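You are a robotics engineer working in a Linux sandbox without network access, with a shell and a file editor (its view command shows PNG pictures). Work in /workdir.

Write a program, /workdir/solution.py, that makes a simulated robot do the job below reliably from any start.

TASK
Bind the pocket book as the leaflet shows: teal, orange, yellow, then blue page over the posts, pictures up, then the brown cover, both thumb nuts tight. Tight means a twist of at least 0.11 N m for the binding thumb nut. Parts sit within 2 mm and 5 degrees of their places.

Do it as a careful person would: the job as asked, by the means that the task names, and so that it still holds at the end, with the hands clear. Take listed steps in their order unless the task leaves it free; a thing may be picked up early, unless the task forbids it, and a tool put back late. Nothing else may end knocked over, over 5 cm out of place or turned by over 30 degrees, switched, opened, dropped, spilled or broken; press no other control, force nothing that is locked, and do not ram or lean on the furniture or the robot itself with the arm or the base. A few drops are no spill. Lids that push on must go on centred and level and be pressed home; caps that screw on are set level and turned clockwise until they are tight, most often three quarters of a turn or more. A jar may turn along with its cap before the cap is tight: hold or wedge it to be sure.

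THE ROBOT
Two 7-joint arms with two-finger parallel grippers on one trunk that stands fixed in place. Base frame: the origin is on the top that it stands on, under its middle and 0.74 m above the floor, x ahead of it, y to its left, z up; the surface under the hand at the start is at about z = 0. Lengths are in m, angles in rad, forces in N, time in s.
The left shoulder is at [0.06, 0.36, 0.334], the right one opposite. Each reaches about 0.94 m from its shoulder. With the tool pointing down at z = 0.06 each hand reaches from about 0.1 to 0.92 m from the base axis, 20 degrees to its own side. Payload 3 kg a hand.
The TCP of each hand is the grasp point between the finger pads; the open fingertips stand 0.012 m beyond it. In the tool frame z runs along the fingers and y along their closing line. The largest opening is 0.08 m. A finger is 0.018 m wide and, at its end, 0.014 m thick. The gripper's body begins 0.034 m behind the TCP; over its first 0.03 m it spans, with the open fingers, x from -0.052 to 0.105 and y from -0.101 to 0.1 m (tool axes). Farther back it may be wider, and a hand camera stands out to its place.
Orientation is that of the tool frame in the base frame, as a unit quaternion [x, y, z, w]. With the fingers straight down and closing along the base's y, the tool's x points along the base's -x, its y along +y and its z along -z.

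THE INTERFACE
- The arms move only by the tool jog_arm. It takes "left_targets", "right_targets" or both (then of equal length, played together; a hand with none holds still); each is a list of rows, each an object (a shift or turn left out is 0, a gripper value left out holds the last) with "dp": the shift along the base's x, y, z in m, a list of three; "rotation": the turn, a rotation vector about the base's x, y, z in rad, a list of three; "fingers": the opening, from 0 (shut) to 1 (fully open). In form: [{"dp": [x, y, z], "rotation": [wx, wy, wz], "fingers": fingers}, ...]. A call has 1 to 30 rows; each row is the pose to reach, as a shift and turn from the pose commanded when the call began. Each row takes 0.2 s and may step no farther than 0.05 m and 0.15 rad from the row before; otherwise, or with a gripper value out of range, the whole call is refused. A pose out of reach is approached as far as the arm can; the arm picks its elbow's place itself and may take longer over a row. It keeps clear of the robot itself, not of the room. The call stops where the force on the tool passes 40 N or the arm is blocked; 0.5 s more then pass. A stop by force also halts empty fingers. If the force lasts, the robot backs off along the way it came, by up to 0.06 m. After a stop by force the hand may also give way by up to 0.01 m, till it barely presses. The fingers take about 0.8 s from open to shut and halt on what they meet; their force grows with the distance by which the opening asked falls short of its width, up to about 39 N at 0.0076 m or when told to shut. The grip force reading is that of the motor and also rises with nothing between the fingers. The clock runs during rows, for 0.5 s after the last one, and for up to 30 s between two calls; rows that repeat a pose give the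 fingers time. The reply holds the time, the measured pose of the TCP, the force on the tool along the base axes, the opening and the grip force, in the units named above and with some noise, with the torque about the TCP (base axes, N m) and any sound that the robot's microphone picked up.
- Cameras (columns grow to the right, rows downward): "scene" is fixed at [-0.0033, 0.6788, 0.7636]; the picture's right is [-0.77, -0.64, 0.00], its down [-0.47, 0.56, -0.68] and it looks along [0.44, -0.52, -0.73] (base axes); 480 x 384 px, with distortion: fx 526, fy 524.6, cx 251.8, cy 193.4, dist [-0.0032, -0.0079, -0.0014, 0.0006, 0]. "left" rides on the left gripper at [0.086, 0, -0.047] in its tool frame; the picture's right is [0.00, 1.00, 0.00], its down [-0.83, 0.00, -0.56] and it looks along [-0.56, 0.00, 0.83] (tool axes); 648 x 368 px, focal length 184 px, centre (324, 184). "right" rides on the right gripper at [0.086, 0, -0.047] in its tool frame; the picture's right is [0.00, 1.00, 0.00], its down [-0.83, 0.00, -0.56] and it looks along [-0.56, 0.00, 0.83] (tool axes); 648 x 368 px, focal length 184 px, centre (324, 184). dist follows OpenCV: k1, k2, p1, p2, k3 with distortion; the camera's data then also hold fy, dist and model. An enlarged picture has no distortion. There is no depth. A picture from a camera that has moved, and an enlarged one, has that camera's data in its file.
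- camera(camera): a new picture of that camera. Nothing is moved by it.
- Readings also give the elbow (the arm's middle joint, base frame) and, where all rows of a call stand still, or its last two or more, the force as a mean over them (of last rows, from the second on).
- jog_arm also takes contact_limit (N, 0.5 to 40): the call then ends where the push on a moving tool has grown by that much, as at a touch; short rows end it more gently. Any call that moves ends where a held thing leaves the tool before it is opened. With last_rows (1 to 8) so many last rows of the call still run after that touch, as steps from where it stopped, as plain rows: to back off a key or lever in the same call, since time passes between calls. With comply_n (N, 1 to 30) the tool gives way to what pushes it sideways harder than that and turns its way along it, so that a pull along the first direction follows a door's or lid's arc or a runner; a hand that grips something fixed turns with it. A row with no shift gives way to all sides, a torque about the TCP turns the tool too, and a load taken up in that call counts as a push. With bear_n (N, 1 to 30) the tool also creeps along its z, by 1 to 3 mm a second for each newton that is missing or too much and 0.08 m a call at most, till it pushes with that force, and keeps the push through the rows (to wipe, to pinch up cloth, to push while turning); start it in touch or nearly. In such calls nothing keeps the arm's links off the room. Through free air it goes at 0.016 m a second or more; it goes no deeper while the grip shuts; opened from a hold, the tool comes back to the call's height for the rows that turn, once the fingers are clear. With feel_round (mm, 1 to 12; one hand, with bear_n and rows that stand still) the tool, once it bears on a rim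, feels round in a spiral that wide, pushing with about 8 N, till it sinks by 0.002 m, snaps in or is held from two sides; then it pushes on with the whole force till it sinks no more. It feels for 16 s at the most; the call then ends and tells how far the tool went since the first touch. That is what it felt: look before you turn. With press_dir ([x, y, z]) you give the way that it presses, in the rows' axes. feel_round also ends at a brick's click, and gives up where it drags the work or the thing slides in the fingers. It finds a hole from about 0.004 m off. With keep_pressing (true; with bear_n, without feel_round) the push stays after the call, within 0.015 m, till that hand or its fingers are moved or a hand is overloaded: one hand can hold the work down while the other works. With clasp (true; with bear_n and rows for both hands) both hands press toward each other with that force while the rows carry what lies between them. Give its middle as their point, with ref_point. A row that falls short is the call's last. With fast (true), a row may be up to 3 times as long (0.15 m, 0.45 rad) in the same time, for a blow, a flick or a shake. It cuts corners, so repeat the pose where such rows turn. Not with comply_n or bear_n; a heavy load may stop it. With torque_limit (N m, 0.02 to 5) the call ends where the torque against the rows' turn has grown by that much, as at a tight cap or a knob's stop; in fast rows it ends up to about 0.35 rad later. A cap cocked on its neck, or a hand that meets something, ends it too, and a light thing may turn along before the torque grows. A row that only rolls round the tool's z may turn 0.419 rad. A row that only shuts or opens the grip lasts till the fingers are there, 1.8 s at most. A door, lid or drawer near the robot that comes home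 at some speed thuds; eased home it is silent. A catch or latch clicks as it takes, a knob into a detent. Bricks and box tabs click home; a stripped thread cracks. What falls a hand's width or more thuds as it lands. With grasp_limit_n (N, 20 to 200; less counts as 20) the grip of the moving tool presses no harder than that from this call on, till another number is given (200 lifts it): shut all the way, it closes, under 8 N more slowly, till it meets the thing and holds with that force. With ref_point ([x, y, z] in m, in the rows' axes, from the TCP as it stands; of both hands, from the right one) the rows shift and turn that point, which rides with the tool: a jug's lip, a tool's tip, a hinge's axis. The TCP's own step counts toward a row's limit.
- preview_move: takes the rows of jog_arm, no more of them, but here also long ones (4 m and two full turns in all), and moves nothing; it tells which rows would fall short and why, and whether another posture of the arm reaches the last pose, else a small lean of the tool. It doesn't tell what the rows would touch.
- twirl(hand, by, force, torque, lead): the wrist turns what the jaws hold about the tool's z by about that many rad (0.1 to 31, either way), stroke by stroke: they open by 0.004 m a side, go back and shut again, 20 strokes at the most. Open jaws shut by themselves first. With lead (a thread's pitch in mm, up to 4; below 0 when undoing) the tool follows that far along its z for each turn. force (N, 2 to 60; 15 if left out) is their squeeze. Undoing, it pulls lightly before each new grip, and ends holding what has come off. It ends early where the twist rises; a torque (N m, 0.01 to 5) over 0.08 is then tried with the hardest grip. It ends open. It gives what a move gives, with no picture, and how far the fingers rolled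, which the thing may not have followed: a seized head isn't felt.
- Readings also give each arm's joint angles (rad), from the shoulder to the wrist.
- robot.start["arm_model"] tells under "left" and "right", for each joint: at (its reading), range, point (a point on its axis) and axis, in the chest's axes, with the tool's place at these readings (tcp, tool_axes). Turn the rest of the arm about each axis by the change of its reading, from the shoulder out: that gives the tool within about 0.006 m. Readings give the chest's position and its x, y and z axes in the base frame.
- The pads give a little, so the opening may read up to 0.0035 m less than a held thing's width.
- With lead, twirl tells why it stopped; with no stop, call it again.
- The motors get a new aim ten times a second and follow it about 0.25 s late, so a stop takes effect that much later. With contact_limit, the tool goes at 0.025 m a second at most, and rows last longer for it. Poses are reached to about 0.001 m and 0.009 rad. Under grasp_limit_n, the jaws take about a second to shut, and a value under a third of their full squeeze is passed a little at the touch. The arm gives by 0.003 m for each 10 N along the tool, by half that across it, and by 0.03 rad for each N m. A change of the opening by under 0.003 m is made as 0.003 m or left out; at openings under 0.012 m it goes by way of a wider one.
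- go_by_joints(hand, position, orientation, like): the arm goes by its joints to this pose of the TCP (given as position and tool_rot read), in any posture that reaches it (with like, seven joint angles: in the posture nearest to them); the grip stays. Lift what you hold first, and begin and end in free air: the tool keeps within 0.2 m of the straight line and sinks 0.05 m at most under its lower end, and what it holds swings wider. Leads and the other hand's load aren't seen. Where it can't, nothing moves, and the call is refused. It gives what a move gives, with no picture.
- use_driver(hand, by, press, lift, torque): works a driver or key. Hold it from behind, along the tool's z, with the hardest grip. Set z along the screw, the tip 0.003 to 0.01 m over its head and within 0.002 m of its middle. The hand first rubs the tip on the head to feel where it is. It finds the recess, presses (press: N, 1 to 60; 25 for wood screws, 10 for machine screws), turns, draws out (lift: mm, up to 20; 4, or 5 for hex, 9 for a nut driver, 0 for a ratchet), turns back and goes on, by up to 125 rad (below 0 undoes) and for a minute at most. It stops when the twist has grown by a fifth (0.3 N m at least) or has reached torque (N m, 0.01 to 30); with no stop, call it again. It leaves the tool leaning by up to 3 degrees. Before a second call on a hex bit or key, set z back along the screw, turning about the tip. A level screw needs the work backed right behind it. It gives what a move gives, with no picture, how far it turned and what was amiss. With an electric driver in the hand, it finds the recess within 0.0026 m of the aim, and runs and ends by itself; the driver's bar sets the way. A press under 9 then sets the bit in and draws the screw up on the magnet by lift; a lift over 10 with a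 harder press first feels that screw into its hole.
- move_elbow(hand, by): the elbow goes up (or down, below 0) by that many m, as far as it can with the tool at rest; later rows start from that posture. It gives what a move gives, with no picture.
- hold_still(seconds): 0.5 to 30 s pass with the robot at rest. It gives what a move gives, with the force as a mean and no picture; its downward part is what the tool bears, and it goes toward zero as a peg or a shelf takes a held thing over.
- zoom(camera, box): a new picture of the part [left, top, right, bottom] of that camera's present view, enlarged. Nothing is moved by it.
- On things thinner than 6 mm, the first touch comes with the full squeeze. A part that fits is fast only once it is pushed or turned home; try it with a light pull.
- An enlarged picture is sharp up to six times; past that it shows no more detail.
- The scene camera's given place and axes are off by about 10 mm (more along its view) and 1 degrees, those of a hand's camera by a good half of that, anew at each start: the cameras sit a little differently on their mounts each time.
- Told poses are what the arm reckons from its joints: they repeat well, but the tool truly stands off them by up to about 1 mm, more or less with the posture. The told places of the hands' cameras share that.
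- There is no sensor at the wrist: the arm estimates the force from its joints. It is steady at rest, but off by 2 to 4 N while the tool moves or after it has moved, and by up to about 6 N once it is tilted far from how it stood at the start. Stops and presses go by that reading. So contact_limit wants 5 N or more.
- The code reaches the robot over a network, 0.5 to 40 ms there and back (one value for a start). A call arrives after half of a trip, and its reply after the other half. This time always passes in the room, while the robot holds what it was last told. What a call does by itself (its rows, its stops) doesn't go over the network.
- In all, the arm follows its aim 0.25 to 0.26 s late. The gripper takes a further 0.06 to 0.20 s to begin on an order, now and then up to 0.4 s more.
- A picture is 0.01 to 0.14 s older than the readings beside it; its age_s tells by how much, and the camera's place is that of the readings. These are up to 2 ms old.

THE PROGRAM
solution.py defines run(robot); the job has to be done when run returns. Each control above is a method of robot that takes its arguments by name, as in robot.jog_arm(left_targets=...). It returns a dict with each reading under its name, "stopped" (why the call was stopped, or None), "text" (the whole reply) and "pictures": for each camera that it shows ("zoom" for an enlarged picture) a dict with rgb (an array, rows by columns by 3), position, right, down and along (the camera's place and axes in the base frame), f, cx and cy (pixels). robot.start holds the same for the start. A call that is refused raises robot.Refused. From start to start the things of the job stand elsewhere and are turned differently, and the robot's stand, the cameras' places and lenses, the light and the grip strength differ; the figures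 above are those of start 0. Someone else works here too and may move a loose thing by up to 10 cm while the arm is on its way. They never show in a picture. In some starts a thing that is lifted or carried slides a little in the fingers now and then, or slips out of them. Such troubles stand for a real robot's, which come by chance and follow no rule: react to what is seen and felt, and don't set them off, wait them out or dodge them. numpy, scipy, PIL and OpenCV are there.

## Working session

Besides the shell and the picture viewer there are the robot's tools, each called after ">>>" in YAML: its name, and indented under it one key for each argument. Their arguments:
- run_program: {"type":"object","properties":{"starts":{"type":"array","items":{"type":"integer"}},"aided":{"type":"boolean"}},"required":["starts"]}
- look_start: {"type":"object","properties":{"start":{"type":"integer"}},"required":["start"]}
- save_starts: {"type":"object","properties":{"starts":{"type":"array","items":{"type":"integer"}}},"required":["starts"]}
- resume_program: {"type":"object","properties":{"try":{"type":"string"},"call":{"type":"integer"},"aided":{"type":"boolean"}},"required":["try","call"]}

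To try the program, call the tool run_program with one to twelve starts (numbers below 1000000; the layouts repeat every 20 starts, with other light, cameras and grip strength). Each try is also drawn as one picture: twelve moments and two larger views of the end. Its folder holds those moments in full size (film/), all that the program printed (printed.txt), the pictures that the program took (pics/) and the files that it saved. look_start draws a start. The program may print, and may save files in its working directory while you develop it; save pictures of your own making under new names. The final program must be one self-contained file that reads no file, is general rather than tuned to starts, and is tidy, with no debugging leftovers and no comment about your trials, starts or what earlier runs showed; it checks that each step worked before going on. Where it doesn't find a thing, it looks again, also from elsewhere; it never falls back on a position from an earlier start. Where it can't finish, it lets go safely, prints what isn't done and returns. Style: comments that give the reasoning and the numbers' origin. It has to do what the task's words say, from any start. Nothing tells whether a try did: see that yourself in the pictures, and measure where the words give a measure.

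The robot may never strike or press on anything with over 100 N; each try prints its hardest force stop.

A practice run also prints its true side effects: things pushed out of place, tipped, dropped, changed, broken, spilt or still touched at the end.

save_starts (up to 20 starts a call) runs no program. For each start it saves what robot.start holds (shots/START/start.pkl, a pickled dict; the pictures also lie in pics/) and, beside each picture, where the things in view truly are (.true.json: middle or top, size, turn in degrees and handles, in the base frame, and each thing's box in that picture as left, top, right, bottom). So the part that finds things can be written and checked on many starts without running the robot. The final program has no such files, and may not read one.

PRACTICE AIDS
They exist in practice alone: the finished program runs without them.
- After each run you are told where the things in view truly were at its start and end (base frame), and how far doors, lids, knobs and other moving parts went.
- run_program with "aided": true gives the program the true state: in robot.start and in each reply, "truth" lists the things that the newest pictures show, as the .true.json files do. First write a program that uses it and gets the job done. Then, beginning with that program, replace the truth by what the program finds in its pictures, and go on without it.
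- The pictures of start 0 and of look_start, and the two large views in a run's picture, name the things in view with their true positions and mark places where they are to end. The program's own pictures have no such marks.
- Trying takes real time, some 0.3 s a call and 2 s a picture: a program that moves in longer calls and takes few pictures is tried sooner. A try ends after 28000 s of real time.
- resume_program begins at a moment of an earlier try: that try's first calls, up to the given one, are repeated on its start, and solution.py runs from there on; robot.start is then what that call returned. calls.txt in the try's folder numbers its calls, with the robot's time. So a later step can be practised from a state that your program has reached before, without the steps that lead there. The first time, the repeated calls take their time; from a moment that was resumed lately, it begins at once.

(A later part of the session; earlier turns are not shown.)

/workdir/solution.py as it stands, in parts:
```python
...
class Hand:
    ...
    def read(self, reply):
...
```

```bash
cd /workdir && cat src/f_job.py
```

```text
# ---------------------------------------------------------------- the job

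Grip = namedtuple("Grip", "pose width opening")   # the pose is the tool's, in the thing's frame
HOVER = 40 * MM          # the last look before a grasp is taken from this far above it
FINGERTIP = (9, 12)      # mm from the TCP to a fingertip's corner, across and along the tool
# Near the table the hand can lean from camera low to camera high by this much.
TILTS = (-0.4, 0.8)

PITCH = 0.8 * MM / (2 * np.pi)   # the thread's travel per rad: an M5 post
# The wrist's headings, from the bearing of the post, between which a long stroke
# runs clockwise; both are 0.5 rad short of the joint's stops.
STROKE = (2.85, -1.45)
# Beside the other hand there is room for a sixth of a turn: two of the twelve facets of a nut's rim.
SHORT_STROKE = np.pi / 3
NUT_OPENING = 34 * MM
HANDY = np.array([0.36, -0.08, 0])   # where the right hand can turn and lean most freely
# Two pads on the facets of a 22 mm rim bear about 0.01 N m for each newton of squeeze
# before they slip. With 26 N that is over twice the 0.11 N m asked, and strips no thread.
LIGHT, TWISTING, FIRM = 20, 26, 36

# The right hand moves the book by its middle, between the nuts, with one pad on two tabs.
BOOK_GRIPS = [Grip(tool((0, -4 * MM, 15 * MM), yaw), 60 * MM, 78 * MM) for yaw in (0, np.pi)]
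# While one nut is tightened the left hand, leaning well away, pinches the book's other end.
# The teal tab lies low enough to go over; the blue one leaves only the corner beyond it.
BOOK_HOLDS = [tool((61 * MM, 0, 24.8 * MM), 0, 0.9), tool((-57 * MM, 0, 23 * MM), np.pi, 0.9)]


def cheapest_first(options):
    """The second entries of some pairs, in the order of the first."""
    return [option for _, option in sorted(options, key=lambda pair: pair[0])]


def push_poses(axes, length, yaw, tilt):
    """The tool's poses before and after pushing a frame's origin along its level x. The shut
    fingertips reach down its z to that point and begin 6 mm short of it."""
    stance = inverse(axes) @ tool(axes[:3, 3], np.arctan2(axes[1, 0], axes[0, 0]) + yaw, tilt)
    tips = carry(stance, make_fingers(0).hull)
    tips = tips[tips[:, 2] < tips[:, 2].min() + 4 * MM]
    front = np.array([tips[:, 0].max(), tips[:, 1].mean(), tips[:, 2].min()])
    return [axes @ pose((x, 0, 0) - front) @ stance for x in (-6 * MM, length)]


class Binder(Bench):
    """The left hand threads the sheets and holds the book; the right hand fits the nuts."""

    def __init__(self, robot):
        super().__init__(robot)
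        self.failed = []     # tool poses at which a grasp has gone wrong
        self.tight = set()   # the posts whose nuts are tight

    # ------------------------------------------------------------ taking and putting down

    def can_take(self, hand, thing, grip, strained=True):
        """Whether there is room and reach for a grip. Strained, half the berth
        will do, since the hand feels its way."""
        goal, berth = thing.pose @ grip.pose, BERTH / 2 if strained else BERTH
        if any(np.linalg.norm((goal - other)[:3, 3]) < 6 * MM
               and np.linalg.norm(turn_of(inverse(other) @ goal)) < 0.4 for other in self.failed):
            return False
        return (all(self.is_clear(hand, raised(goal, up * MM), grip.opening, berth=berth) for up in (0, 6, 15, 28))
                and self.is_clear(hand, goal, grip.width, [thing], berth=berth)
                and hand.reaches(goal, strained) and hand.reaches(raised(goal, HOVER), strained))

    def pick(self, hand, thing, grips, slack, squeeze):
        """Take a thing with the first grip there is room for. It is looked at from
        above and again between the open fingers, since it may be moved at any time."""
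        for _ in range(10):
            grip = next((grip for strained in (False, True) for grip in grips(thing)
                         if self.can_take(hand, thing, grip, strained)), None)
            if grip is None and self.failed:
                self.failed = []
                continue
            if grip is None:
                raise Cramped(f"there is no room for the fingers at the {thing.name}")
            goal = thing.pose @ grip.pose
            if not (self.visit(hand, [raised(goal, HOVER)], opening=grip.opening) and hand.can_pass(goal)):
                self.failed.append(goal)
                continue
            if not self.track(thing, [hand.look(thing, margin=15 * MM)], slack, 5 * MM):
                raise Setback(f"the {thing.name} isn't where it was")
            planned, goal = goal, thing.pose @ grip.pose
            change = np.linalg.norm((goal - planned)[:2, 3])
            if change < 1.2 * MM or change < 4 * MM and self.can_take(hand, thing, grip):
                break
        else:
            raise Cramped(f"no grip on the {thing.name} can be reached")
        dev_note("grip", p6(grip.pose), round(grip.opening, 4), "at", p6(goal))  #DEV
        self.failed.append(goal)   # till the step has worked
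        # A grip that only just gets over a sheet's edge is taken on down to what the sheet
        # lies on. If that is another sheet, the fingers could pass its edge and take it too.
        deeper = 0
        if thing.name != "nut" and carry(grip.pose, make_fingers(grip.width).hull)[:, 2].min() > 0:
            stacked = any(thing.distance(other) < 3 * MM for other in self.things(thing, self.board))
            deeper = (0.5 if stacked else 3) * MM
        hand.feel(raised(goal, 15 * MM), step=0.02)
        if hand.stopped or not hand.feel(raised(goal, -deeper), step=(2 if deeper else 5) * MM):
            if hand.pose[2, 3] > goal[2, 3] + (1 if deeper else 2.5) * MM:
                raise Setback(f"a finger met something beside the {thing.name}")
            hand.move(raised(hand.aim, 0.4 * MM), pressing=True)
        before = thing.place.copy()
        seen = self.track(thing, [hand.look(thing)], slack, 2 * MM)
        if not seen or np.linalg.norm(thing.place - before) > 3 * MM:
            raise Setback(f"the {thing.name} has moved")
        hand.grasp(grip.width, squeeze)
        held = inverse(hand.pose) @ thing.pose
        held[1, 3] = inverse(grip.pose)[1, 3]   # shutting has centred it
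        hand.load, hand.grip, hand.source = thing, held, hand.pose
        return grip

    def measure_load(self, hand, slack):
        """See how the thing lies in the fingers, since it may slide there."""
        thing = hand.load
        view = hand.look(thing, margin=12 * MM)
        if not self.track(thing, [view], slack, 3 * MM):
            guesses = [hand.pose @ pose((x * MM, 0, z * MM), (0, pitch, 0)) @ hand.grip
                       for x in (0, -7, 7) for z in (0, 6) for pitch in (0, -0.25, 0.25)]
            if best_fit(thing, guesses, slack * 3, [view], 4 * MM, [], enough=0.75) < SEEN:
                thing.pose = hand.pose @ hand.grip
                raise Setback(f"the {thing.name} can't be made out in the fingers")
        hand.grip = inverse(hand.pose) @ thing.pose

    def release(self, hand):
        """Open the fingers a little and rise clear."""
        hand.load = None
        hand.set_fingers(min(hand.opening + 12 * MM, hand.FULL_OPENING))
        hand.go(raised(hand.aim, HOVER))

    def put_down(self, hand, goals):
        """Set the held thing down at the first of some tool poses that there is a way to."""
        if not self.visit(hand, (raised(goal, 12 * MM) for goal in goals), step=0.03):
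            raise Setback(f"there is no place to put the {hand.load.name} down")
        hand.feel(raised(hand.aim, -12 * MM), step=3 * MM)
        self.release(hand)

    def push(self, thing, ways, hands):
        """Push a thing with the shut fingertips, in the first of some ways that there is room for."""
        def has_room(start, end, hand=hands[0]):
            rows = hand.way(start, end, 12 * MM)
            return (all(self.is_clear(hand, raised(start, up * MM), 0, (), 0.7 * MM) for up in (0, 15))
                    and all(self.is_clear(hand, row, 0, [thing], 0.7 * MM) for row in rows))

        for start, end, hand in ((*way, hand) for way in ways if has_room(*way) for hand in hands):
            if (all(hand.reaches(goal) for goal in (start, end, raised(start, HOVER), raised(end, HOVER)))
                    and self.visit(hand, [raised(start, 20 * MM)], opening=0)):
                dev_note("push", hand.side, p6(start), p6(end))  #DEV
                if hand.feel(start):
                    hand.feel(end)
                hand.move(pose(4 * MM * unit((start - end)[:3, 3])) @ hand.aim)
                return hand.go(raised(hand.aim, HOVER))

    def withdraw(self, hand):
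        """After a setback: put down what is still held, and get the hand clear."""
        holding = hand.load and hand.opening > 10 * MM
        try:
            if holding and hand.load.name == "nut":
                self.put_down(hand, self.standing_poses(hand.load))
            elif holding:
                self.put_down(hand, [raised(hand.source, 3 * MM)])   # it may have slid down by that much
        except Setback:
            if hand.load and hand.opening > 10 * MM:
                hand.feel(raised(hand.aim, 20 * MM - hand.aim[2, 3]))
        hand.load = None
        if hand.shut:
            hand.set_fingers(min(hand.opening + 8 * MM, hand.FULL_OPENING))
        if hand.aim[2, 3] < 0.09:
            hand.move(raised(hand.aim, HOVER), step=0.02)

    def persist(self, hand, step, tries):
        """Do a step, and after a setback again, telling it that it has to look anew."""
        for attempt in range(tries):
            try:
                step(attempt > 0)
                return self.failed.clear()
            except (Setback, hand.robot.Refused) as setback:
                print(f"Setback: {setback}")
                dev_note("SETBACK", setback)  #DEV
                self.withdraw(hand)
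        raise Setback(f"{tries} tries failed")

    # ------------------------------------------------------------ pages and cover

    def seat(self, height=0.0):
        """The next layer's pose on the book, or so much above it."""
        return raised(self.posts, stack_height(self.bound) * MM + height)

    def release_height(self, held):
        """How far above its seat a sheet is let go: the fingertips, which reach
        below it, stay just over the layer beneath."""
        return max(1.5 * MM, 1.2 * MM - carry(inverse(held), make_fingers(0).hull)[:, 2].min())

    def sheet_grips(self, sheet):
        """Grips on a sheet's long edges that also serve at the book, the best first."""
        options = []
        for (depth, cost), tilt, along, yaw in product([(3, 0), (1, 2), (-1.3, 4)], (0, 0.2, 0.45, 0.6, 0.75),
                                                       range(-49, 50, 7), (0, np.pi)):
            # The pad is 18 mm wide: it goes wholly on the tab or wholly off it.
            from_tab = abs(along - TABS.get(sheet.name, 1000))
            if 3 < from_tab < 22:
                continue
            tab = 8 * (from_tab <= 3)
            height = FINGERTIP[0] * np.sin(tilt) + FINGERTIP[1] * np.cos(tilt) - depth
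            relative = tool(np.array([along, -tab / 2, height]) * MM, yaw, tilt)
            # A leaned hand looks straight down at the sheet, but holds a shallow grip by a corner only.
            cost += abs(along) / 20 + 3 * abs(tilt - (CAMERA_DOWN if depth == 3 else 0)) + tab / 40 + yaw / 10
            width = SHEET[1] + tab
            options += [(cost + (9 - room) / 5, Grip(relative, width * MM, (width + 2 * room) * MM))
                        for room in (7, 4, 2.5)]
        for grip in cheapest_first(options):
            if self.is_clear(self.left, sheet.pose @ grip.pose, grip.opening):
                goal = self.seat(self.release_height(inverse(grip.pose))) @ grip.pose
                if (self.left.reaches(goal) and self.left.reaches(raised(goal, HOVER))
                        and self.is_clear(self.left, goal, grip.width + 4 * MM, [sheet], 0.5 * MM)):
                    yield grip

    def holes(self, sheet):
        """How far a sheet's holes are from their seats: the larger miss sideways, and both heights."""
        holes = np.pad(POSTS, ((0, 0), (0, 1))) * MM
        miss = carry(inverse(self.seat()) @ sheet.pose, holes) - holes
        return np.linalg.norm(miss[:, :2], axis=1).max(), miss[:, 2]

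    def thread(self, sheet):
        """Carry the held sheet to the book and let it go low down on the posts."""
        hand = self.left
        # Pinched by its long edges, a sheet can slide and pitch, but not turn otherwise.
        slack = np.array([3 * MM, MM, 2 * MM, 0.02, 0.1, 0.02])
        tips = (POST_TOP - stack_height(self.bound)) * MM
        side = np.sign((inverse(self.posts) @ sheet.pose)[1, 3])

        def holding(height, x=0, y=0):
            return self.seat(height) @ pose((x, y, 0)) @ inverse(hand.grip)

        for _ in range(3):
            # From above the book the sheet hides it, so the book is checked on from beside it.
            # That view is good to a millimetre only; what was measured from above is better.
            self.travel(hand, holding(tips + 11 * MM, 0, side * 0.068), step=0.03)
            before = self.book.pose
            if not self.track_book([hand.look(self.book)]):
                raise Setback("the book has moved")
            if np.linalg.norm((self.book.points - self.book.at(before).points)[:, :2], axis=1).max() < 1.5 * MM:
                self.shift_book(before)
            self.travel(hand, holding(tips + 11 * MM), step=0.03)
            self.measure_load(hand, slack)
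            low = holding(self.release_height(hand.grip))
            if not (hand.reaches(low, True) and self.is_clear(hand, low, hand.opening + 4 * MM, [sheet], 0.5 * MM)):
                raise Setback(f"the {sheet.name} sheet has slid too far in the fingers")
            hand.go(holding(tips + 3 * MM))
            # The chamfers catch a hole from 1.1 mm off; a small circling on the way over them adds 0.5 mm.
            hand.feel(*[holding(tips + (1 - 0.35 * k) * MM, 0.7 * MM * np.cos(2.4 * k), 0.7 * MM * np.sin(2.4 * k))
                        for k in range(8)], holding(tips - 3 * MM), pressing=True)
            # A hole that has caught on a tip isn't felt: the sheet just pitches in the fingers.
            self.measure_load(hand, slack)
            dev_note("over tips", self.holes(sheet)[0] * 1000, self.holes(sheet)[1] * 1000, "tips", tips, hand.stopped)  #DEV
            if self.holes(sheet)[1].max() < tips - 1.2 * MM:
                any(hand.feel(holding(self.release_height(hand.grip)), step=3 * MM) for _ in range(3))
                self.measure_load(hand, slack)
                miss, heights = self.holes(sheet)
                dev_note("threading", round(miss * 1000, 2), heights * 1000, "tips", tips, hand.stopped)  #DEV
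                highest = min(tips - 2.5 * MM, self.release_height(hand.grip) + 3 * MM)
                if miss < 2.5 * MM and heights.max() < highest:
< truncated lines 262-480 >
... MM if np.linalg.norm((nut.place - hand.aim[:3, 3])[:2]) < 8 * MM else 0

        def around():
            middle = hand.aim[:2, 3] if np.linalg.norm((nut.place - hand.aim[:3, 3])[:2]) < slack else nut.place[:2]
            # The fingertips go 8 mm down the rim, which leaves them room over the cover's gears.
            return tool((*middle, nut.place[2] + (NUT_HEIGHT + 4.3) * MM), heading)

        if hand.shut:
            hand.set_fingers(NUT_OPENING)
        if np.linalg.norm((around() - hand.aim)[:3, 3]) > 8 * MM:
            slack = 0
            self.travel(hand, raised(around(), 12 * MM), opening=NUT_OPENING)
            if not hand.feel(around()):
                raise Setback("a finger met something beside the nut")
        else:
            hand.go(around())
        gap = self.measure_gap(post)
        if np.linalg.norm((around() - hand.pose)[:3, 3]) > 1.2 * MM:
            hand.go(around())
        return gap

    def run_down(self, post):
        """Spin a nut down in long strokes. The book lies loose and would spin along
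        with a seated nut, so this ends about 0.8 mm short."""
        hand, nut = self.right, self.on_post[post]
        first, last = hand.bearing(nut.place) + np.array(STROKE)
        gaps = []
        for _ in range(12):
            # The errors of the views from a stroke's two ends largely cancel.
            gap = np.mean([*gaps, self.meet_nut(post, first)])
            dev_note("gap", round(gap * 1000, 2), dev_rel(nut))  #DEV
            if gap < 1.1 * MM:
                return hand.go(raised(hand.aim, HOVER))
            hand.grasp(NUT_WIDTH * MM, FIRM)
            turn, start = min(first - last, (gap - 0.8 * MM) / PITCH), tool(hand.aim[:3, 3], first)
            end = raised(start @ level((0, 0, 0), turn), -turn * PITCH)
            # Aiming 2.5 mm deeper pushes with 5 N, which starts the thread and keeps the book still.
            # Under that the hand also gives way by a sixth as much, away from its shoulder.
            push = pose(-2.5 * MM * (UP + level((0, 0, 0), hand.bearing(nut.place))[:3, 0] / 6))
            if not hand.move(push @ start, push @ end, pressing=True):
                raise Setback(f"the stroke was stopped: {hand.stopped}")
            hand.move(end, opening=NUT_OPENING, pressing=True)
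            hand.set_fingers(NUT_OPENING)
            nut.pose = raised(nut.pose, -turn * PITCH)
            gaps = [self.measure_gap(post)]
        raise Setback("the nut doesn't run down")

    def check_post(self, post):
        """See whether there is a nut on a post; one may have been left or have dropped there."""
        self.on_post.pop(post, None)
        nut = make_nut().at(level(self.post_foot(post) + 2.5 * MM * UP))
        views = self.look_round(self.right, nut, 0.14, 2, 10 * MM)
        if (self.track(nut, views, np.array([MM, MM, 3 * MM, 0.1, 0.1, 0.01]), 3 * MM)
                and np.linalg.norm((nut.place - self.post_foot(post))[:2]) < 2.5 * MM):
            self.on_post[post] = nut

    def fit_nut(self, post, anew):
        """Fetch a nut, put it on a post and run it most of the way down."""
        hand, nut = self.right, None
        slack = np.array([3 * MM, 3 * MM, 0.3 * MM, 0.03, 0.03, 0.01])
        if anew:
            self.find_book(hand)
        # A long stroke walks the book by a millimetre or two; it has to stay on its mat.
        self.slide_book(self.home, 15 * MM)
        if anew:
            self.check_post(post)
        for _ in range(6):
            if post in self.on_post:
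                return self.run_down(post)
            nut = self.find_nut(nut)
            try:
                grip = self.pick(hand, nut, self.nut_grips, slack, FIRM)
            except Cramped:
                self.push(nut, self.nut_pushes(nut), [hand])
                raise
            if not (grip.pose[2, 2] < -0.999 and self.offer_nut(nut, post)):
                hand.go(raised(hand.aim, 20 * MM))
                self.put_down(hand, self.standing_poses(nut))
        raise Setback("the nut doesn't get onto its post")

    # ------------------------------------------------------------ tightening

    def slide_book(self, goal, tolerance):
        """Move the book on its mat till it is within a tolerance of a pose;
        two degrees count as a millimetre."""
        hand = self.right
        for _ in range(4):
            stray = inverse(goal) @ self.book.pose
            miss = np.hypot(*stray[:2, 3]) + 0.03 * abs(yaw_of(stray))
            dev_note("book miss", round(miss * 1000, 1))  #DEV
            if miss < tolerance:
                return
            grips = [grip for grip in BOOK_GRIPS
                     if all(hand.reaches(end @ grip.pose) for end in (self.book.pose, goal))]
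            if not grips:
                raise Setback("the right hand can't reach the book's middle")
            heading = hand.heading(hand.aim)
            grip = min(grips, key=lambda grip: abs(hand.heading(self.book.pose @ grip.pose) - heading))
            self.travel(hand, raised(self.book.pose @ grip.pose, HOVER), opening=grip.opening)
            if not self.track_book([hand.look(self.book, margin=15 * MM)], 4 * MM):
                raise Setback("the book isn't where it was")
            if not hand.feel(self.book.pose @ grip.pose):
                raise Setback("a finger met something beside the book")
            hand.grasp(grip.width, LIGHT)
            # It is eased off the mat a little. If it has got off the mat, it is lifted
            # well over the edge: under a loose nut the back cover hangs up to 12 mm low.
            on_mat = abs(goal[2, 3] - self.book.place[2]) < 3 * MM and lean_of(self.book.pose) < 0.06
            height = goal[2, 3] + (0.5 if on_mat else 16) * MM
            ends = [level((*end[:2, 3], height), yaw_of(end)) for end in (self.book.pose, goal)]
            hand.go(*[end @ grip.pose for end in ends], step=0.01)
            hand.move(goal @ grip.pose, step=5 * MM, pressing=True)
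            self.shift_book(goal)
            self.release(hand)
            if not self.track_book([hand.look(self.book, margin=15 * MM)], 4 * MM):
                raise Setback("the book hasn't come along")
        raise Setback("the book doesn't stay where it is put")

    def hold_way(self, post, book):
        """The left hand's poses on its way in to hold the book at a pose: from the
        side, since the right hand is in front of it and the leaflet behind."""
        axes = book @ level((0, 0, 0), np.pi * post)
        return [axes @ pose(shift) @ inverse(axes) @ book @ BOOK_HOLDS[post]
                for shift in [(0.02, 0.2, 0.15), (0.02, 0.1, 0.1), (0.02, 0, 0.06), (0, 0, 0)]]

    def work_pose(self, post):
        """How the book is to lie for tightening a nut: with that nut toward the robot,
        and turned so that the left wrist, which leans the other way, misses the leaflet."""
        def room(book):
            palm = self.left.palm.at(book @ BOOK_HOLDS[post])
            return min(palm.distance(self.leaflet), 10 * MM) if self.leaflet else 0

        poses = [level(self.home[:3, 3] - (back * MM, 0, 0), yaw + np.pi * post)
                 for back, yaw in product((10, 20, 28), (0.4, 0.5, 0.3, 0.6, 0.7, 0.2))]
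        for book in sorted(poses, key=room, reverse=True):
            if (all(self.left.reaches(goal) for goal in self.hold_way(post, book))
                    and any(self.right.reaches(book @ grip.pose) for grip in BOOK_GRIPS)):
                dev_note("work pose", p6(book), "room", round(room(book) * 1000))  #DEV
                return book
        raise Setback("there is no way to hold the book with both hands")

    def pinch_cover(self):
        """Shut the left hand on the book, as deep as the tabs allow. With a pad
        on a tab it would hold that page alone, and the cover would be loose."""
        hand = self.left
        for _ in range(7):
            hand.set_fingers(0, FIRM)
            dev_note("pinch", round(hand.opening * 1000, 1), p6(inverse(self.book.pose) @ hand.pose))  #DEV
            if hand.opening < (SHEET[1] + 1) * MM:
                return self.check_hold()
            hand.set_fingers(hand.FULL_OPENING)
            hand.go(hand.aim @ pose((0, 0, -0.9 * MM)))
        raise Setback("the left hand doesn't get past the tabs")

    def check_hold(self):
        if self.left.opening < (SHEET[1] - 3.5) * MM:
            raise Setback("the book isn't in the left hand's grip")

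    def short_stroke(self):
        """Take the nut between the fingers, turn it clockwise and go back with them open.
        True if the pads slipped. They then ride over the corners between the rim's facets,
        which opens and shuts them by 0.45 mm; five steps sample that at five phases."""
        hand, start = self.right, self.right.aim
        hand.grasp(NUT_WIDTH * MM, TWISTING)
        widths = [hand.opening]
        for turn in np.linspace(0, SHORT_STROKE, 6)[1:]:
            if not hand.move(start @ level((0, 0, 0), turn), pressing=True):
                raise Setback(f"the stroke was stopped: {hand.stopped}")
            widths.append(hand.opening)
        hand.set_fingers(NUT_OPENING)
        self.left.read(hand.reply)
        self.check_hold()
        dev_stroke(self, 5, widths)  #DEV
        if not hand.move(raised(start, -SHORT_STROKE * PITCH), pressing=True):
            raise Setback(f"the hand was stopped on its way back: {hand.stopped}")
        # A nut that follows the pads may settle between them once, but doesn't both open and shut them.
        return min(np.diff(widths).max(), -np.diff(widths).min()) > 0.12 * MM

    def turn_tight(self, gap):
        """The arm's torque reading is too coarse for 0.11 N m, so the grip serves as a torque
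        limiter: the nut is turned till the pads slip in two strokes running. Should the opening
        read too coarsely to show that, it is given more strokes than its thread has left."""
        slips = []
        # The stack gives by 0.8 mm under the nut, and the gap may be 1 mm more than measured.
        for _ in range(int((gap + 3 * MM) / (SHORT_STROKE * PITCH))):
            slips.append(self.short_stroke())
            if slips[-2:] == [True, True]:
                print(f"The pads slip on the nut after {len(slips) - 2} strokes.")
                if len(slips) > 3:
                    self.tight.clear()   # the pages are squeezed further, which eases the other nut
                return

    def tighten(self, post, anew):
        """Hold the book with the left hand and turn a nut tight with the right."""
        right, left, nut = self.right, self.left, self.on_post[post]
        self.rest(left)
        if anew:
            self.find_book(right)
        self.slide_book(self.work_pose(post), 4 * MM)
        # The strokes run to both sides of where the hands' bodies lie parallel.
        middle = np.arctan2(*((self.book.pose @ BOOK_HOLDS[post])[:3, 3] - self.post_foot(post))[1::-1])
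        self.meet_nut(post, middle)
        way = self.hold_way(post, self.book.pose)
        self.travel(left, way[0], opening=left.FULL_OPENING)
        if not left.can_pass(*way[1:]):
            raise Setback("the left hand can't get to the book")
        try:
            left.go(*way[1:3])
            if not left.feel(way[3]):
                raise Setback("the left hand met something on its way to the book")
            self.pinch_cover()
            dev_note("holding", round(left.opening * 1000, 1), left.force, left.elbow)  #DEV
            # Taking hold has moved the book a little.
            self.measure_gap(post)
            right.go(tool((*nut.place[:2], right.aim[2, 3]), middle + SHORT_STROKE / 2))
            gap = self.meet_nut(post, middle + SHORT_STROKE / 2)
            dev_note("gap", round(gap * 1000, 2), dev_rel(nut))  #DEV
            self.turn_tight(gap)
            nut.place[2] = self.post_foot(post)[2]
            gap = self.measure_gap(post)
            dev_note("gap at end", round(gap * 1000, 2), dev_rel(nut))  #DEV
            # A crossed thread would stick 4 mm up; with the book partly hidden the gap is good to 2 mm.
            if gap > 2.5 * MM:
                raise Setback("the nut has stuck before it is down on the cover")
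            self.tight.add(post)
        finally:
            if right.shut:
                right.set_fingers(NUT_OPENING)
            left.set_fingers(left.FULL_OPENING)
            left.go(*[goal for goal in way[2::-1] if goal[2, 3] > left.aim[2, 3] - 5 * MM] or way[:1])
            self.rest(left)
        right.go(raised(right.aim, HOVER))

    def put_book_back(self, anew):
        self.rest(self.left)
        if anew:
            self.find_book(self.right)
        self.slide_book(self.home, 1.5 * MM)

    # ------------------------------------------------------------ all of it

    def ready_right(self):
        """Calibrate the right camera, also from both ends of the long strokes."""
        hand, point = self.right, self.book.place + (0, 0, 0.095)
        self.overview(hand)
        self.calibrate(hand, also=[tool(point, hand.bearing(point) + yaw) for yaw in STROKE])

    def work(self):
        # The hands start close over the leaflet's top.
        for hand in (self.left, self.right):
            hand.go(raised(hand.aim, 0.06))
        self.rest(self.right)
        self.persist(self.left, lambda anew: self.survey(), 3)
        dev_stage(self, "pages")  #DEV
        for name in ORDER[self.bound:]:
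            self.persist(self.left, lambda anew: self.bind(name, anew), 14)
        self.rest(self.left)
        dev_stage(self, "nuts")  #DEV
        self.persist(self.right, lambda anew: self.ready_right(), 3)
        for post in range(len(POSTS)):
            self.persist(self.right, lambda anew: self.fit_nut(post, anew), 10)
        dev_stage(self, "tighten")  #DEV
        # The nuts are turned by turns till one is found still tight after the other.
        try:
            for post in (0, 1) * 4:
                self.persist(self.right, lambda anew: self.tighten(post, anew), 4)
                if len(self.tight) == len(POSTS):
                    return
            raise Setback("the nuts don't stay tight")
        finally:
            self.persist(self.right, self.put_book_back, 3)

    def leave(self):
        """Let go of all and take the hands away."""
        for hand in (self.right, self.left):
            try:
                self.withdraw(hand)
                self.rest(hand)
            except (Setback, hand.robot.Refused) as setback:
                print(f"The {hand.side} hand couldn't be taken to its rest: {setback}")


def run(robot):
    binder = Binder(robot)
    try:
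        binder.work()
        print("The book is bound, and both nuts are tight.")
    except (Setback, robot.Refused) as setback:
        print(f"Stopped: {setback}. Not on the posts: {', '.join(ORDER[binder.bound:]) or 'nothing'}. "
              f"Nuts not tight: {len(POSTS) - len(binder.tight)}.")
    binder.leave()
```

```bash
cd /workdir && sed -n 260,484p src/f_job.py
```

```text
                highest = min(tips - 2.5 * MM, self.release_height(hand.grip) + 3 * MM)
                if miss < 2.5 * MM and heights.max() < highest:
                    return self.release(hand)
            hand.go(raised(hand.aim, tips + 11 * MM - self.holes(sheet)[1].min()), step=0.01)
        raise Setback(f"the {sheet.name} sheet doesn't go over the posts")

    def sheet_pushes(self, sheet):
        """A dropped sheet may lie too close to its neighbours for the fingers, or lean on
        them. Pushed lengthwise, first one end gets clear of them; pushed once more, it
        lies across the board's edge, where it can't lean sideways."""
        # With the fingers closing along the way, they are narrow enough to pass beside the posts.
        stances = [(0, 0), (0, 0.3), (0, 0.55), (np.pi, 0), (np.pi, -0.3),
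                   *product((np.pi / 2, -np.pi / 2), (0, 0.3, -0.3))]
        options, obstacles = [], [thing for thing in [*self.things(sheet), self.leaflet] if thing]
        for sense, length in product((1, -1), (42 * MM, 25 * MM)):
            heading = np.arctan2(*(sense * sheet.pose[1::-1, 0]))
            shift = level((0, 0, 0), heading)[:3, 0] * length
            blocked = any(sheet.at(pose(shift * share + 2 * MM * UP) @ sheet.pose).distance(thing) < -0.5 * MM
                          for share in (0.5, 1) for thing in obstacles)
            # Best is about 0.085 m out of the row, on the far side: the near one is too close to the shoulder.
            worth = abs((sheet.place + shift - self.board.place)[0] - 0.085) / 0.01 + 3 * blocked
            if self.leaflet and sheet.at(pose(shift) @ sheet.pose).distance(self.leaflet) < 10 * MM:
                continue
            for across, (yaw, tilt), depth in product((0, 8, -8, 16, -16, 22, -22), stances, (4, 1.5)):
                end = carry(sheet.pose, np.array([-sense * SHEET[0] / 2, across, THICKNESS[sheet.name]]) * MM)
                axes = level(end, heading) @ pose(turn=(sense * np.arcsin(sheet.pose[2, 1]), 0, 0))
                cost = worth + abs(across) / 10 + abs(tilt) + abs(np.sin(yaw)) / 2 + (4 - depth) / 2
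                options.append((cost, push_poses(axes @ pose((0, 0, -depth * MM)), length, yaw, tilt)))
        return cheapest_first(options)

    def is_seated(self, sheet):
        miss, heights = self.holes(sheet)
        dev_note("seated?", round(miss * 1000, 2), heights * 1000, round(lean_of(sheet.pose), 3))  #DEV
        return miss < 2 * MM and np.abs(heights).max() < 1.5 * MM and lean_of(sheet.pose) < 0.04

    def bind(self, name, anew):
        """Put the next page or the cover on the posts."""
        hand, sheet = self.left, self.sheets[name]
        if anew or sheet.pose is None:
            self.rest(self.right)
            self.find_sheet(sheet)
            if not self.is_seated(sheet):
                self.find_book(hand)
        if not self.is_seated(sheet):
            if lean_of(sheet.pose) > np.pi / 2:
                raise Setback(f"the {name} sheet lies face down")
            try:
                self.pick(hand, sheet, self.sheet_grips, FLAT, 25)
            except Cramped:
                # The right hand helps out where the left one would have to work too near its own shoulder.
                self.rest(hand)
                self.push(sheet, self.sheet_pushes(sheet), (hand, self.right))
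                raise
            self.thread(sheet)
            sheet.pose = self.seat()
        views = [hand.look(sheet, self.book)]
        if not (self.track(sheet, views, FLAT * (1, 1, 2, 4, 4, 1), 2.5 * MM) and self.is_seated(sheet)
                and has_colour(sheet, views)):
            raise Setback(f"the {name} sheet doesn't lie on the book")
        del self.sheets[name]
        self.bound += 1
        self.book = make_book(self.bound).at(self.posts)
        self.track_book(views, MM)
        self.track_posts(views)

    # ------------------------------------------------------------ getting a nut onto its post

    def nut_grips(self, nut):
        """Grips across a nut's rim, the best first. Only one along its axis can
        screw it on; with any other it is first stood upright somewhere."""
        nut.pose = (level(nut.place) if lean_of(nut.pose) < UPRIGHT else
                    level(nut.place, np.arctan2(*nut.pose[1::-1, 2])) @ pose(turn=(0, lean_of(nut.pose), 0)))
        options = []
        for spin, pitch, depth in product(np.radians(np.arange(0, 360, 15)), np.arange(-15, 16) / 5, (3, 1)):
            # The fingertips pass the middle of the rim, 9 mm up the nut, by depth.
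            relative = tool((0, 0, 9 * MM), spin, pitch) @ pose((0, 0, (depth - FINGERTIP[1]) * MM))
            goal = nut.pose @ relative
            lean, roll = np.pi - lean_of(goal), abs(goal[2, 1])
            if lean < 0.9 and roll < 0.35:
                cost = (10 * abs(pitch - np.clip(pitch, *TILTS)) + 4 * (pitch != 0) + lean + 2 * roll
                        + (3 - depth) / 2 + abs(self.right.heading(goal) - self.right.heading(self.right.aim)) / 5)
                options += [(cost + (9 - room) / 5, Grip(relative, NUT_WIDTH * MM, (NUT_WIDTH + 2 * room) * MM))
                            for room in (8, 4)]
        return cheapest_first(options)

    def is_open(self, point, nut):
        """Whether a nut at a place would stand level, on the board or the table, with room round it."""
        room = Thing("room", [cylinder((0, 0), 60, (1, 40))]).at(level((*point[:2], self.ground(point, nut))))
        return (room.place[2] < (BOARD_TOP + 2) * MM
                and all(room.distance(thing) > 0 for thing in self.things(nut))
                and all(abs(self.ground(edge, nut) - room.place[2]) < MM for edge in room.points[:40:5])
                and self.is_roomy(self.right, tool(room.place + (0.03, 0, 18 * MM), self.right.bearing(point))))

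    def nut_pushes(self, nut):
        """Ways to push a nut out of a tight spot; those that end in the open come first."""
        options, obstacles = [], [thing for thing in [*self.things(nut), self.leaflet] if thing]
        for heading, length in product(np.radians(np.arange(0, 360, 30)), (25 * MM, 45 * MM, 70 * MM)):
            axes = level(carry(nut.pose, (0, 0, 8 * MM)), heading)
            axes = axes @ pose((carry(inverse(axes), nut.points)[:, 0].min(), 0, 0))
            path = [nut.at(pose(way * axes[:3, 0] + MM * UP) @ nut.pose)
                    for way in np.arange(length, 5 * MM, -10 * MM)]
            if all(twin.distance(thing) > 0 for twin in path for thing in obstacles):
                cost = 10 * (not self.is_open(path[0].place, nut)) + np.linalg.norm(path[0].place - HANDY) / 0.03
                options += [(cost + abs(across) / 3 + abs(up + 2) / 3 + 3 * tilt,
                             push_poses(axes @ pose((0, across * MM, up * MM)), length, yaw, -tilt))
                            for across, up, tilt in product((0, -5, 5), (-2, 2), (0, 0.3))
                            for yaw in np.arange(4) * np.pi / 2]
        return cheapest_first(options)

    def standing_poses(self, nut):
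        """Tool poses that set the held nut down in the open, as nearly upright as the hand can."""
        hand = self.right
        pitch = np.arctan2(hand.grip[0, 2], -hand.grip[2, 2])
        tilt = np.clip(pitch, *TILTS)
        # From a lean of 2 rad on, a nut tips back onto its top. To get well past
        # that, the hand leans farther and so has to let go from about 10 mm up.
        if abs(pitch - tilt) > 1.7:
            tilt = np.clip(pitch, -0.55, 1.05)
        spots = [HANDY + (x, y, 0) for x, y in product(np.arange(-8, 9) * 0.025, repeat=2)]
        spots.sort(key=lambda spot: np.linalg.norm(spot - HANDY) + np.linalg.norm(spot - nut.place) / 2)
        for spot in spots:
            if not self.is_open(spot, nut):
                continue
            yaws = hand.bearing(spot) + np.arange(-3, 7) / 2
            for yaw in sorted(yaws, key=lambda yaw: abs(yaw - hand.heading(hand.aim))):
                goal = tool((0, 0, 0), yaw, tilt)
                held = nut.at(goal @ hand.grip)
                parts = [held, hand.fingers.at(goal), hand.palm.at(raised(goal, -2 * MM))]
                lowest = min(part.points[:, 2].min() for part in parts)
                goal[:3, 3] = (*(spot - held.place)[:2], self.ground(spot, nut) + 1.2 * MM - lowest)
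                if (hand.reaches(goal) and hand.reaches(raised(goal, 0.06))
                        and self.is_clear(hand, goal, NUT_OPENING, [nut])):
                    dev_note("stand", p6(goal @ hand.grip), round(tilt, 2))  #DEV
                    yield goal
                    break

    def offer_nut(self, nut, post):
        """Put the held nut on a post. False if it doesn't sit true in the fingers."""
        hand = self.right
        slack = np.array([0.7 * MM, 0.7 * MM, 0.7 * MM, 0.05, 0.05, 0.01])
        tip = (POST_TOP - stack_height(self.bound)) * MM

        def over_post(height, x=0, y=0):
            upright = tool((0, 0, 0), hand.bearing(self.post_foot(post)) + STROKE[0])
            upright[:3, 3] = self.post_foot(post) + height * UP - (upright @ hand.grip)[:3, 3]
            return upright @ pose((x, y, 0))

        def touch(x, y):
            """Lower the nut that far off the post's axis till it is stopped; gives the tool's height there."""
            hand.go(over_post(tip + 3 * MM, x, y))
            hand.feel(over_post(tip - 9 * MM, x, y), step=1.5 * MM, pressing=True)
            dev_note("touch", x, y, round((hand.pose - over_post(tip))[2, 3] * 1000, 2), str(hand.stopped)[:20])  #DEV
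            if hand.opening < 10 * MM:
                raise Setback("the nut has slipped out of the fingers")
            return hand.pose[2, 3]

        def sinks(x, y):
            """5 mm off the axis, at y, the collar's underside lands on the tip. From that
            height a nut on the axis slides 3 mm down the post before the thread stops it."""
            on_tip = touch(0, y)
            if on_tip > over_post(tip + 5 * MM)[2, 3]:
                raise Setback("there is something on the post")
            if abs(on_tip - over_post(tip)[2, 3]) > 2.5 * MM:
                return False
            hand.go(over_post(tip + 3 * MM, 0, y))
            return 1.4 * MM < on_tip - touch(x, 0) < 3.8 * MM

        def lifts_book():
            """The touches can mislead, since the hand may give way after a stop. If the
            thread has caught the nut all the same, the book rises with it; it is set back."""
            pull = 17 * MM
            hand.go(raised(hand.aim, (over_post(tip - 3 * MM + pull) - hand.aim)[2, 3]), step=5 * MM)
            views, twin = [hand.look(self.book)], self.book.at(self.book.pose)
            lying, hanging = [best_fit(twin, [raised(self.book.pose, rise)], FLAT, views, 3 * MM, [nut])
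                              for rise in (0, pull)]
            dev_note("pull", round(lying, 2), round(hanging, 2))  #DEV
            if lying > max(hanging, SEEN):
                return False
            hand.move(raised(hand.aim, -pull), step=5 * MM, pressing=True)
            if not self.track_book([hand.look(self.book)], 3 * MM):
                raise Setback("the book has moved")
            return True

        self.travel(hand, over_post(tip + 14 * MM), step=0.03)
        # The hole catches the tip from about 1.3 mm off. The least sure is the nut's place across the pads.
        for x, y in [(0, 5), (-1.3, -5), (1.3, 5), (0, -5)]:
            self.measure_load(hand, slack)
            dev_note("held nut", p6(hand.grip), round(lean_of(nut.pose), 3))  #DEV
            if lean_of(nut.pose) > 0.07 or np.hypot(*hand.grip[:2, 3]) > 4 * MM or hand.grip[2, 3] > 22 * MM:
                return False
            views = [hand.look(self.book)]
            if not self.track_book(views, 3 * MM):
                raise Setback("the book has moved")
            self.track_posts(views)
            if sinks(x * MM, y * MM) or lifts_book():
                hand.load = None
                self.nuts.remove(nut)
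                self.on_post[post] = nut
                return True
        return False

    def measure_gap(self, post):
        """How far a nut on its post stands off the cover, to about 0.7 mm. One view can't
        tell the nut's height from its distance, but the book in it tells where the post is."""
        nut = self.on_post[post]
        views = [self.right.look(self.book, nut, margin=12 * MM)]
        if not (self.track_book(views, 3 * MM) or self.track_book(views, 8 * MM)):
            raise Setback("the book has moved")
        nut.pose = level((*self.post_foot(post)[:2], nut.place[2]))
        # The cover has some play on the posts, and so has a nut on its first threads.
        seen = any(self.track(nut, views, np.array([play, play, 2 * MM, 0.01, 0.01, 0.01]), 2 * MM)
                   for play in (0.05 * MM, MM))
        if not seen or np.linalg.norm((nut.place - self.post_foot(post))[:2]) > 2.5 * MM:
            raise Setback("the nut isn't to be seen on its post")
        return nut.place[2] - self.post_foot(post)[2]

    def meet_nut(self, post, heading):
        """Bring the open fingers round a nut on its post, and give its gap."""
        hand, nut = self.right, self.on_post[post]
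        # Fingers that have just let go of it are better centred on it than the camera can tell.
        slack = 2.5 * MM if np.linalg.norm((nut.place - hand.aim[:3, 3])[:2]) < 8 * MM else 0

        def around():
            middle = hand.aim[:2, 3] if np.linalg.norm((nut.place - hand.aim[:3, 3])[:2]) < slack else nut.place[:2]
            # The fingertips go 8 mm down the rim, which leaves them room over the cover's gears.
```

```bash
cd /workdir && (time python3 dev/mock.py 16) 2>&1 | tail -15; grep -n "def find_nut" -A48 src/e_bench.py; grep -n "def spot_nuts" -A40 src/e_bench.py
```

```text
L16 0 bound 5 gaps [-0.5, -0.5] book off 0.4 t 829 calls 659 elbow -0.41/-0.72 cpu 29  {'left HITS palm': 373, 'right HITS palm': 376}
      1 x The pads slip on the nut after 9 strokes.
      1 x The pads slip on the nut after 10 strokes.
      1 x The pads slip on the nut after 0 strokes.

real	0m30.567s
user	0m30.425s
sys	0m0.078s
372:    def find_nut(self, hint=None):
373-        """A loose nut, measured from close by. A hint is one that has just been let go."""
374-        hand = self.right
375-        if hint:
376-            middle = carry(hint.pose, (0, 0, 8 * MM))
377-            hint.pose = level((*middle[:2], self.ground(middle, hint)))
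378-        for nut in [hint] if hint else self.spot_nuts(self.overview(hand)):
379-            views = self.look_round(hand, nut, 0.14, 2, 22 * MM)
380-            chart = Chart(views[:1], level(nut.place + 9 * MM * UP), (0.08, 0.08), MM)
381-            middle = chart.search("nut", nut.blocks[0], 1)[0][1][:3, 3]
382-            twin = nut.at(nut.pose)
383-            score = best_fit(twin, nut_guesses(middle), np.array([0.008, 0.008, 0.008, 0.4, 0.4, 0.01]),
384-                             views, 3 * MM, [], enough=0.76)
385-            dev_note("found", round(score, 2), twin)  #DEV
386-            # One that is on a post isn't loose: lifting it would lift the book.
387-            fast = any(np.linalg.norm((twin.place - self.post_foot(post))[:2]) < 3 * MM
388-                       and lean_of(twin.pose) < UPRIGHT for post in range(len(POSTS)))
389-            fast = fast or any(np.linalg.norm(twin.place - n.place) < 15 * MM for n in self.on_post.values())
390-            if score > 0.6 and not fast:
391-                floor = self.ground(twin.place, *self.nuts)
392-                if lean_of(twin.pose) < UPRIGHT and abs(twin.place[2] - floor) < 2.5 * MM:
393-                    twin.pose = level((*twin.place[:2], floor))
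394-                self.nuts = [twin] + [other for other in self.nuts
395-                                      if other is not nut and np.linalg.norm(other.place - twin.place) > 0.02]
396-                return twin
397-        raise Setback("no loose nut is to be seen")
195:    def spot_nuts(self, views):
196-        """Note the loose nuts that an overview shows. Gives all places worth a close
197-        look, the likeliest first; what is printed on the pages and the leaflet can look much like brass."""
198-        chart = Chart(views, level((0.35, -0.05, 15 * MM)), (0.7, 1.1), 1.5 * MM)
199-        self.nuts, found = [], []
200-        for score, place in chart.search("nut", make_nut().blocks[0], 80):
201-            point = place[:3, 3]
202-            sight = [point[None], views[0].frame[:3, 3]]
203-            if score < 0.4 or any(nut.hides(*sight)[0] for nut in self.on_post.values()):
204-                continue
205-            printed = any(thing.hides(*sight)[0] or thing.gap(point) < 12 * MM for thing in self.things(self.board))
206-            printed = printed or bool(self.leaflet and self.leaflet.hides(*sight)[0])
207-            floor = self.ground(along_sight(place, views[0], self.ground(point))[:3, 3])
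208-            nut = make_nut().at(raised(along_sight(place, views[0], floor + 11 * MM), -11 * MM))
209-            found.append((score - printed, nut))
210-        found.sort(key=lambda entry: -entry[0])
211-        self.nuts = [nut for score, nut in found[:len(POSTS) - len(self.on_post)] if score > 0.6]
212-        dev_note("nuts", [(round(float(s), 2), np.round(n.place, 3).tolist()) for s, n in found[:4]])  #DEV
213-        return [nut for _, nut in found[:4]]
214-
215-    def survey(self):
216-        """Find the board, the book, the leaflet and all loose things, and
217-        calibrate the left camera on the way."""
218-        hand = self.left
219-        views = self.overview(hand)
220-        chart = Chart(views, level((0.35, 0.1, 21 * MM)), (0.6, 1.2))
221-        if not (self.spot(self.board, chart, views) and self.spot(self.book, chart, views)):
222-            raise Setback("the back cover on its mat isn't to be seen")
223-        self.leaflet = find_leaflet(Chart(views[2:], level(self.board.place + (0.26, 0, 0)), (0.3, 1.0), 4 * MM))
224-        self.calibrate(hand, views[:2])
225-        # The rails lie unevenly, and the back cover is laid out the same way round as they are.
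226-        if self.board.pose[:3, 0] @ self.book.pose[:3, 0] < 0:
227-            self.board.pose = self.board.pose @ level((0, 0, 0), np.pi)
228-        chart = Chart(views, level((0.35, 0.1, 21 * MM)), (0.6, 1.2))
229-        for sheet in self.sheets.values():
230-            self.spot(sheet, chart, views)
231-        self.spot_nuts(views)
232-
233-    def calibrate(self, hand, far_views=(), also=()):
234-        """Learn how a hand's camera really sits: only with the right mount do the
235-        mat and the book come out at one place from all sides. Four views are taken
```

```bash
cd /workdir && cp solution.py dev/final_v8.py && cp -r src dev/src_v8 && python3 -c "import ast;ast.parse(open('solution.py').read())" && grep -n "truth\|open(\|dev_" solution.py | head
```

```text
1553:    def is_open(self, point, nut):
1570:                cost = 10 * (not self.is_open(path[0].place, nut)) + np.linalg.norm(path[0].place - HANDY) / 0.03
1589:            if not self.is_open(spot, nut):
```

>>> run_program:
  starts: [156,142,167,148]

```text
start 156: the program ran to its end; ended at 898 s after 769 calls; force stops 0; side effects: none; picture: runs/048_start156/film.png
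truly, at the start (base frame, m): back cover with posts middle [0.32, 0.025, 0.033], turned -90.0 degrees; teal tabbed page middle [0.32, 0.207, 0.019], turned -90.0 degrees; orange tabbed page middle [0.32, -0.165, 0.019], turned -90.0 degrees; yellow tabbed page middle [0.32, 0.291, 0.019], turned -90.0 degrees; blue tabbed page middle [0.32, -0.081, 0.019], turned -90.0 degrees; brown front cover middle [0.32, 0.127, 0.019], turned -90.0 degrees; binding thumb nut middle [0.204, -0.135, 0.007], turned 31.0 degrees; binding thumb nut middle [0.318, -0.336, 0.007], turned -50.0 degrees; binding leaflet middle [0.622, 0.029, 0.133], turned -91.0 degrees; ball of twine middle [0.645, -0.655, 0.035], turned 90.0 degrees
truly, at the end (base frame, m): back cover with posts middle [0.32, 0.024, 0.033], turned -90.0 degrees; teal tabbed page middle [0.32, 0.02, 0.024], turned -90.0 degrees; orange tabbed page middle [0.32, 0.02, 0.027], turned -90.0 degrees; yellow tabbed page middle [0.321, 0.021, 0.03], turned -90.0 degrees; blue tabbed page middle [0.32, 0.021, 0.033], turned -90.0 degrees; brown front cover middle [0.32, 0.024, 0.037], turned -90.0 degrees; binding thumb nut middle [0.358, 0.04, 0.046], turned -123.0 degrees; binding thumb nut middle [0.282, 0.04, 0.046], turned -72.0 degrees; tall glass middle [0.646, 0.704, 0.075], turned 90.0 degrees
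Setback: the left hand was stopped: stopped in row 5 (left hand): the held thing left the tool; the commanded pose is now the measured one
The pads slip on the nut after 12 strokes.
The pads slip on the nut after 13 strokes.
The pads slip on the nut after 0 strokes.
The book is bound, and both nuts are tight.

start 142: the program ran to its end; ended at 857 s after 790 calls; force stops 0; side effects: none; picture: runs/048_start142/film.png
truly, at the start (base frame, m): back cover with posts middle [0.322, 0.127, 0.033], turned -89.0 degrees; teal tabbed page middle [0.319, 0.309, 0.019], turned -89.0 degrees; orange tabbed page middle [0.325, -0.063, 0.019], turned -89.0 degrees; yellow tabbed page middle [0.318, 0.393, 0.019], turned -89.0 degrees; blue tabbed page middle [0.323, 0.021, 0.019], turned -89.0 degrees; brown front cover middle [0.32, 0.229, 0.019], turned -89.0 degrees; binding thumb nut middle [0.418, -0.158, 0.016], turned -31.0 degrees; binding leaflet middle [0.604, 0.084, 0.133], turned -93.0 degrees; binding project board middle [0.322, 0.127, 0.01], turned -89.0 degrees; ball of twine middle [0.645, -0.555, 0.035], turned 90.0 degrees
truly, at the end (base frame, m): back cover with posts middle [0.322, 0.126, 0.033], turned -89.0 degrees; teal tabbed page middle [0.322, 0.122, 0.024], turned -89.0 degrees; orange tabbed page middle [0.321, 0.122, 0.027], turned -89.0 degrees; yellow tabbed page middle [0.322, 0.122, 0.03], turned -89.0 degrees; blue tabbed page middle [0.321, 0.122, 0.033], turned -89.0 degrees; brown front cover middle [0.321, 0.126, 0.037], turned -89.0 degrees; binding thumb nut middle [0.359, 0.143, 0.046], turned -74.0 degrees; binding thumb nut middle [0.283, 0.141, 0.046], turned -78.0 degrees
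The pads slip on the nut after 11 strokes.
The pads slip on the nut after 8 strokes.
The pads slip on the nut after 0 strokes.
Setback: the book doesn't stay where it is put
Setback: the book doesn't stay where it is put
The book is bound, and both nuts are tight.

start 167: the program ran to its end; ended at 826 s after 754 calls; force stops 0; side effects: none; picture: runs/048_start167/film.png
truly, at the start (base frame, m): back cover with posts middle [0.32, 0.225, 0.033], turned -90.0 degrees; teal tabbed page middle [0.32, 0.407, 0.019], turned -90.0 degrees; orange tabbed page middle [0.32, 0.035, 0.019], turned -90.0 degrees; yellow tabbed page middle [0.32, 0.491, 0.019], turned -90.0 degrees; blue tabbed page middle [0.32, 0.119, 0.019], turned -90.0 degrees; brown front cover middle [0.32, 0.327, 0.019], turned -90.0 degrees; binding thumb nut middle [0.227, 0.138, 0.016], turned 17.0 degrees; binding thumb nut middle [0.37, -0.028, 0.016], turned 16.0 degrees; binding leaflet middle [0.623, 0.356, 0.133], turned -90.0 degrees; binding project board middle [0.32, 0.225, 0.01], turned -90.0 degrees
truly, at the end (base frame, m): back cover with posts middle [0.32, 0.225, 0.033], turned -90.0 degrees; teal tabbed page middle [0.32, 0.221, 0.024], turned -90.0 degrees; orange tabbed page middle [0.32, 0.222, 0.027], turned -90.0 degrees; yellow tabbed page middle [0.32, 0.222, 0.03], turned -90.0 degrees; blue tabbed page middle [0.32, 0.222, 0.033], turned -90.0 degrees; brown front cover middle [0.32, 0.226, 0.037], turned -90.0 degrees; binding thumb nut middle [0.358, 0.241, 0.046], turned -86.0 degrees; binding thumb nut middle [0.282, 0.241, 0.046], turned 21.0 degrees; binding project board middle [0.32, 0.225, 0.01], turned -90.0 degrees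; binding leaflet middle [0.623, 0.356, 0.133], turned -90.0 degrees
Setback: the book has moved
The pads slip on the nut after 11 strokes.
The pads slip on the nut after 13 strokes.
The pads slip on the nut after 0 strokes.
The book is bound, and both nuts are tight.
The right hand couldn't be taken to its rest: the right hand has no clear way to its rest

start 148: the program ran to its end; ended at 828 s after 749 calls; force stops 0; side effects: none; picture: runs/048_start148/film.png
truly, at the start (base frame, m): back cover with posts middle [0.27, 0.175, 0.033], turned -90.0 degrees; teal tabbed page middle [0.27, 0.357, 0.019], turned -90.0 degrees; orange tabbed page middle [0.27, -0.015, 0.019], turned -90.0 degrees; yellow tabbed page middle [0.27, 0.441, 0.019], turned -90.0 degrees; blue tabbed page middle [0.27, 0.069, 0.019], turned -90.0 degrees; brown front cover middle [0.27, 0.277, 0.019], turned -90.0 degrees; binding thumb nut middle [0.243, -0.128, 0.016], turned -134.0 degrees; binding thumb nut middle [0.432, -0.094, 0.007], turned -98.0 degrees; binding leaflet middle [0.555, 0.204, 0.133], turned -94.0 degrees; binding project board middle [0.27, 0.175, 0.01], turned -90.0 degrees
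truly, at the end (base frame, m): back cover with posts middle [0.27, 0.173, 0.033], turned -89.0 degrees; teal tabbed page middle [0.27, 0.17, 0.024], turned -90.0 degrees; orange tabbed page middle [0.27, 0.17, 0.027], turned -90.0 degrees; yellow tabbed page middle [0.271, 0.17, 0.03], turned -90.0 degrees; blue tabbed page middle [0.271, 0.17, 0.033], turned -90.0 degrees; brown front cover middle [0.271, 0.174, 0.037], turned -90.0 degrees; binding thumb nut middle [0.308, 0.19, 0.046], turned 47.0 degrees; binding thumb nut middle [0.232, 0.189, 0.046], turned -139.0 degrees; binding leaflet middle [0.555, 0.204, 0.133], turned -94.0 degrees; ball of twine middle [0.595, -0.505, 0.035], turned 90.0 degrees
The pads slip on the nut after 12 strokes.
The pads slip on the nut after 14 strokes.
The pads slip on the nut after 0 strokes.
The book is bound, and both nuts are tight.
```

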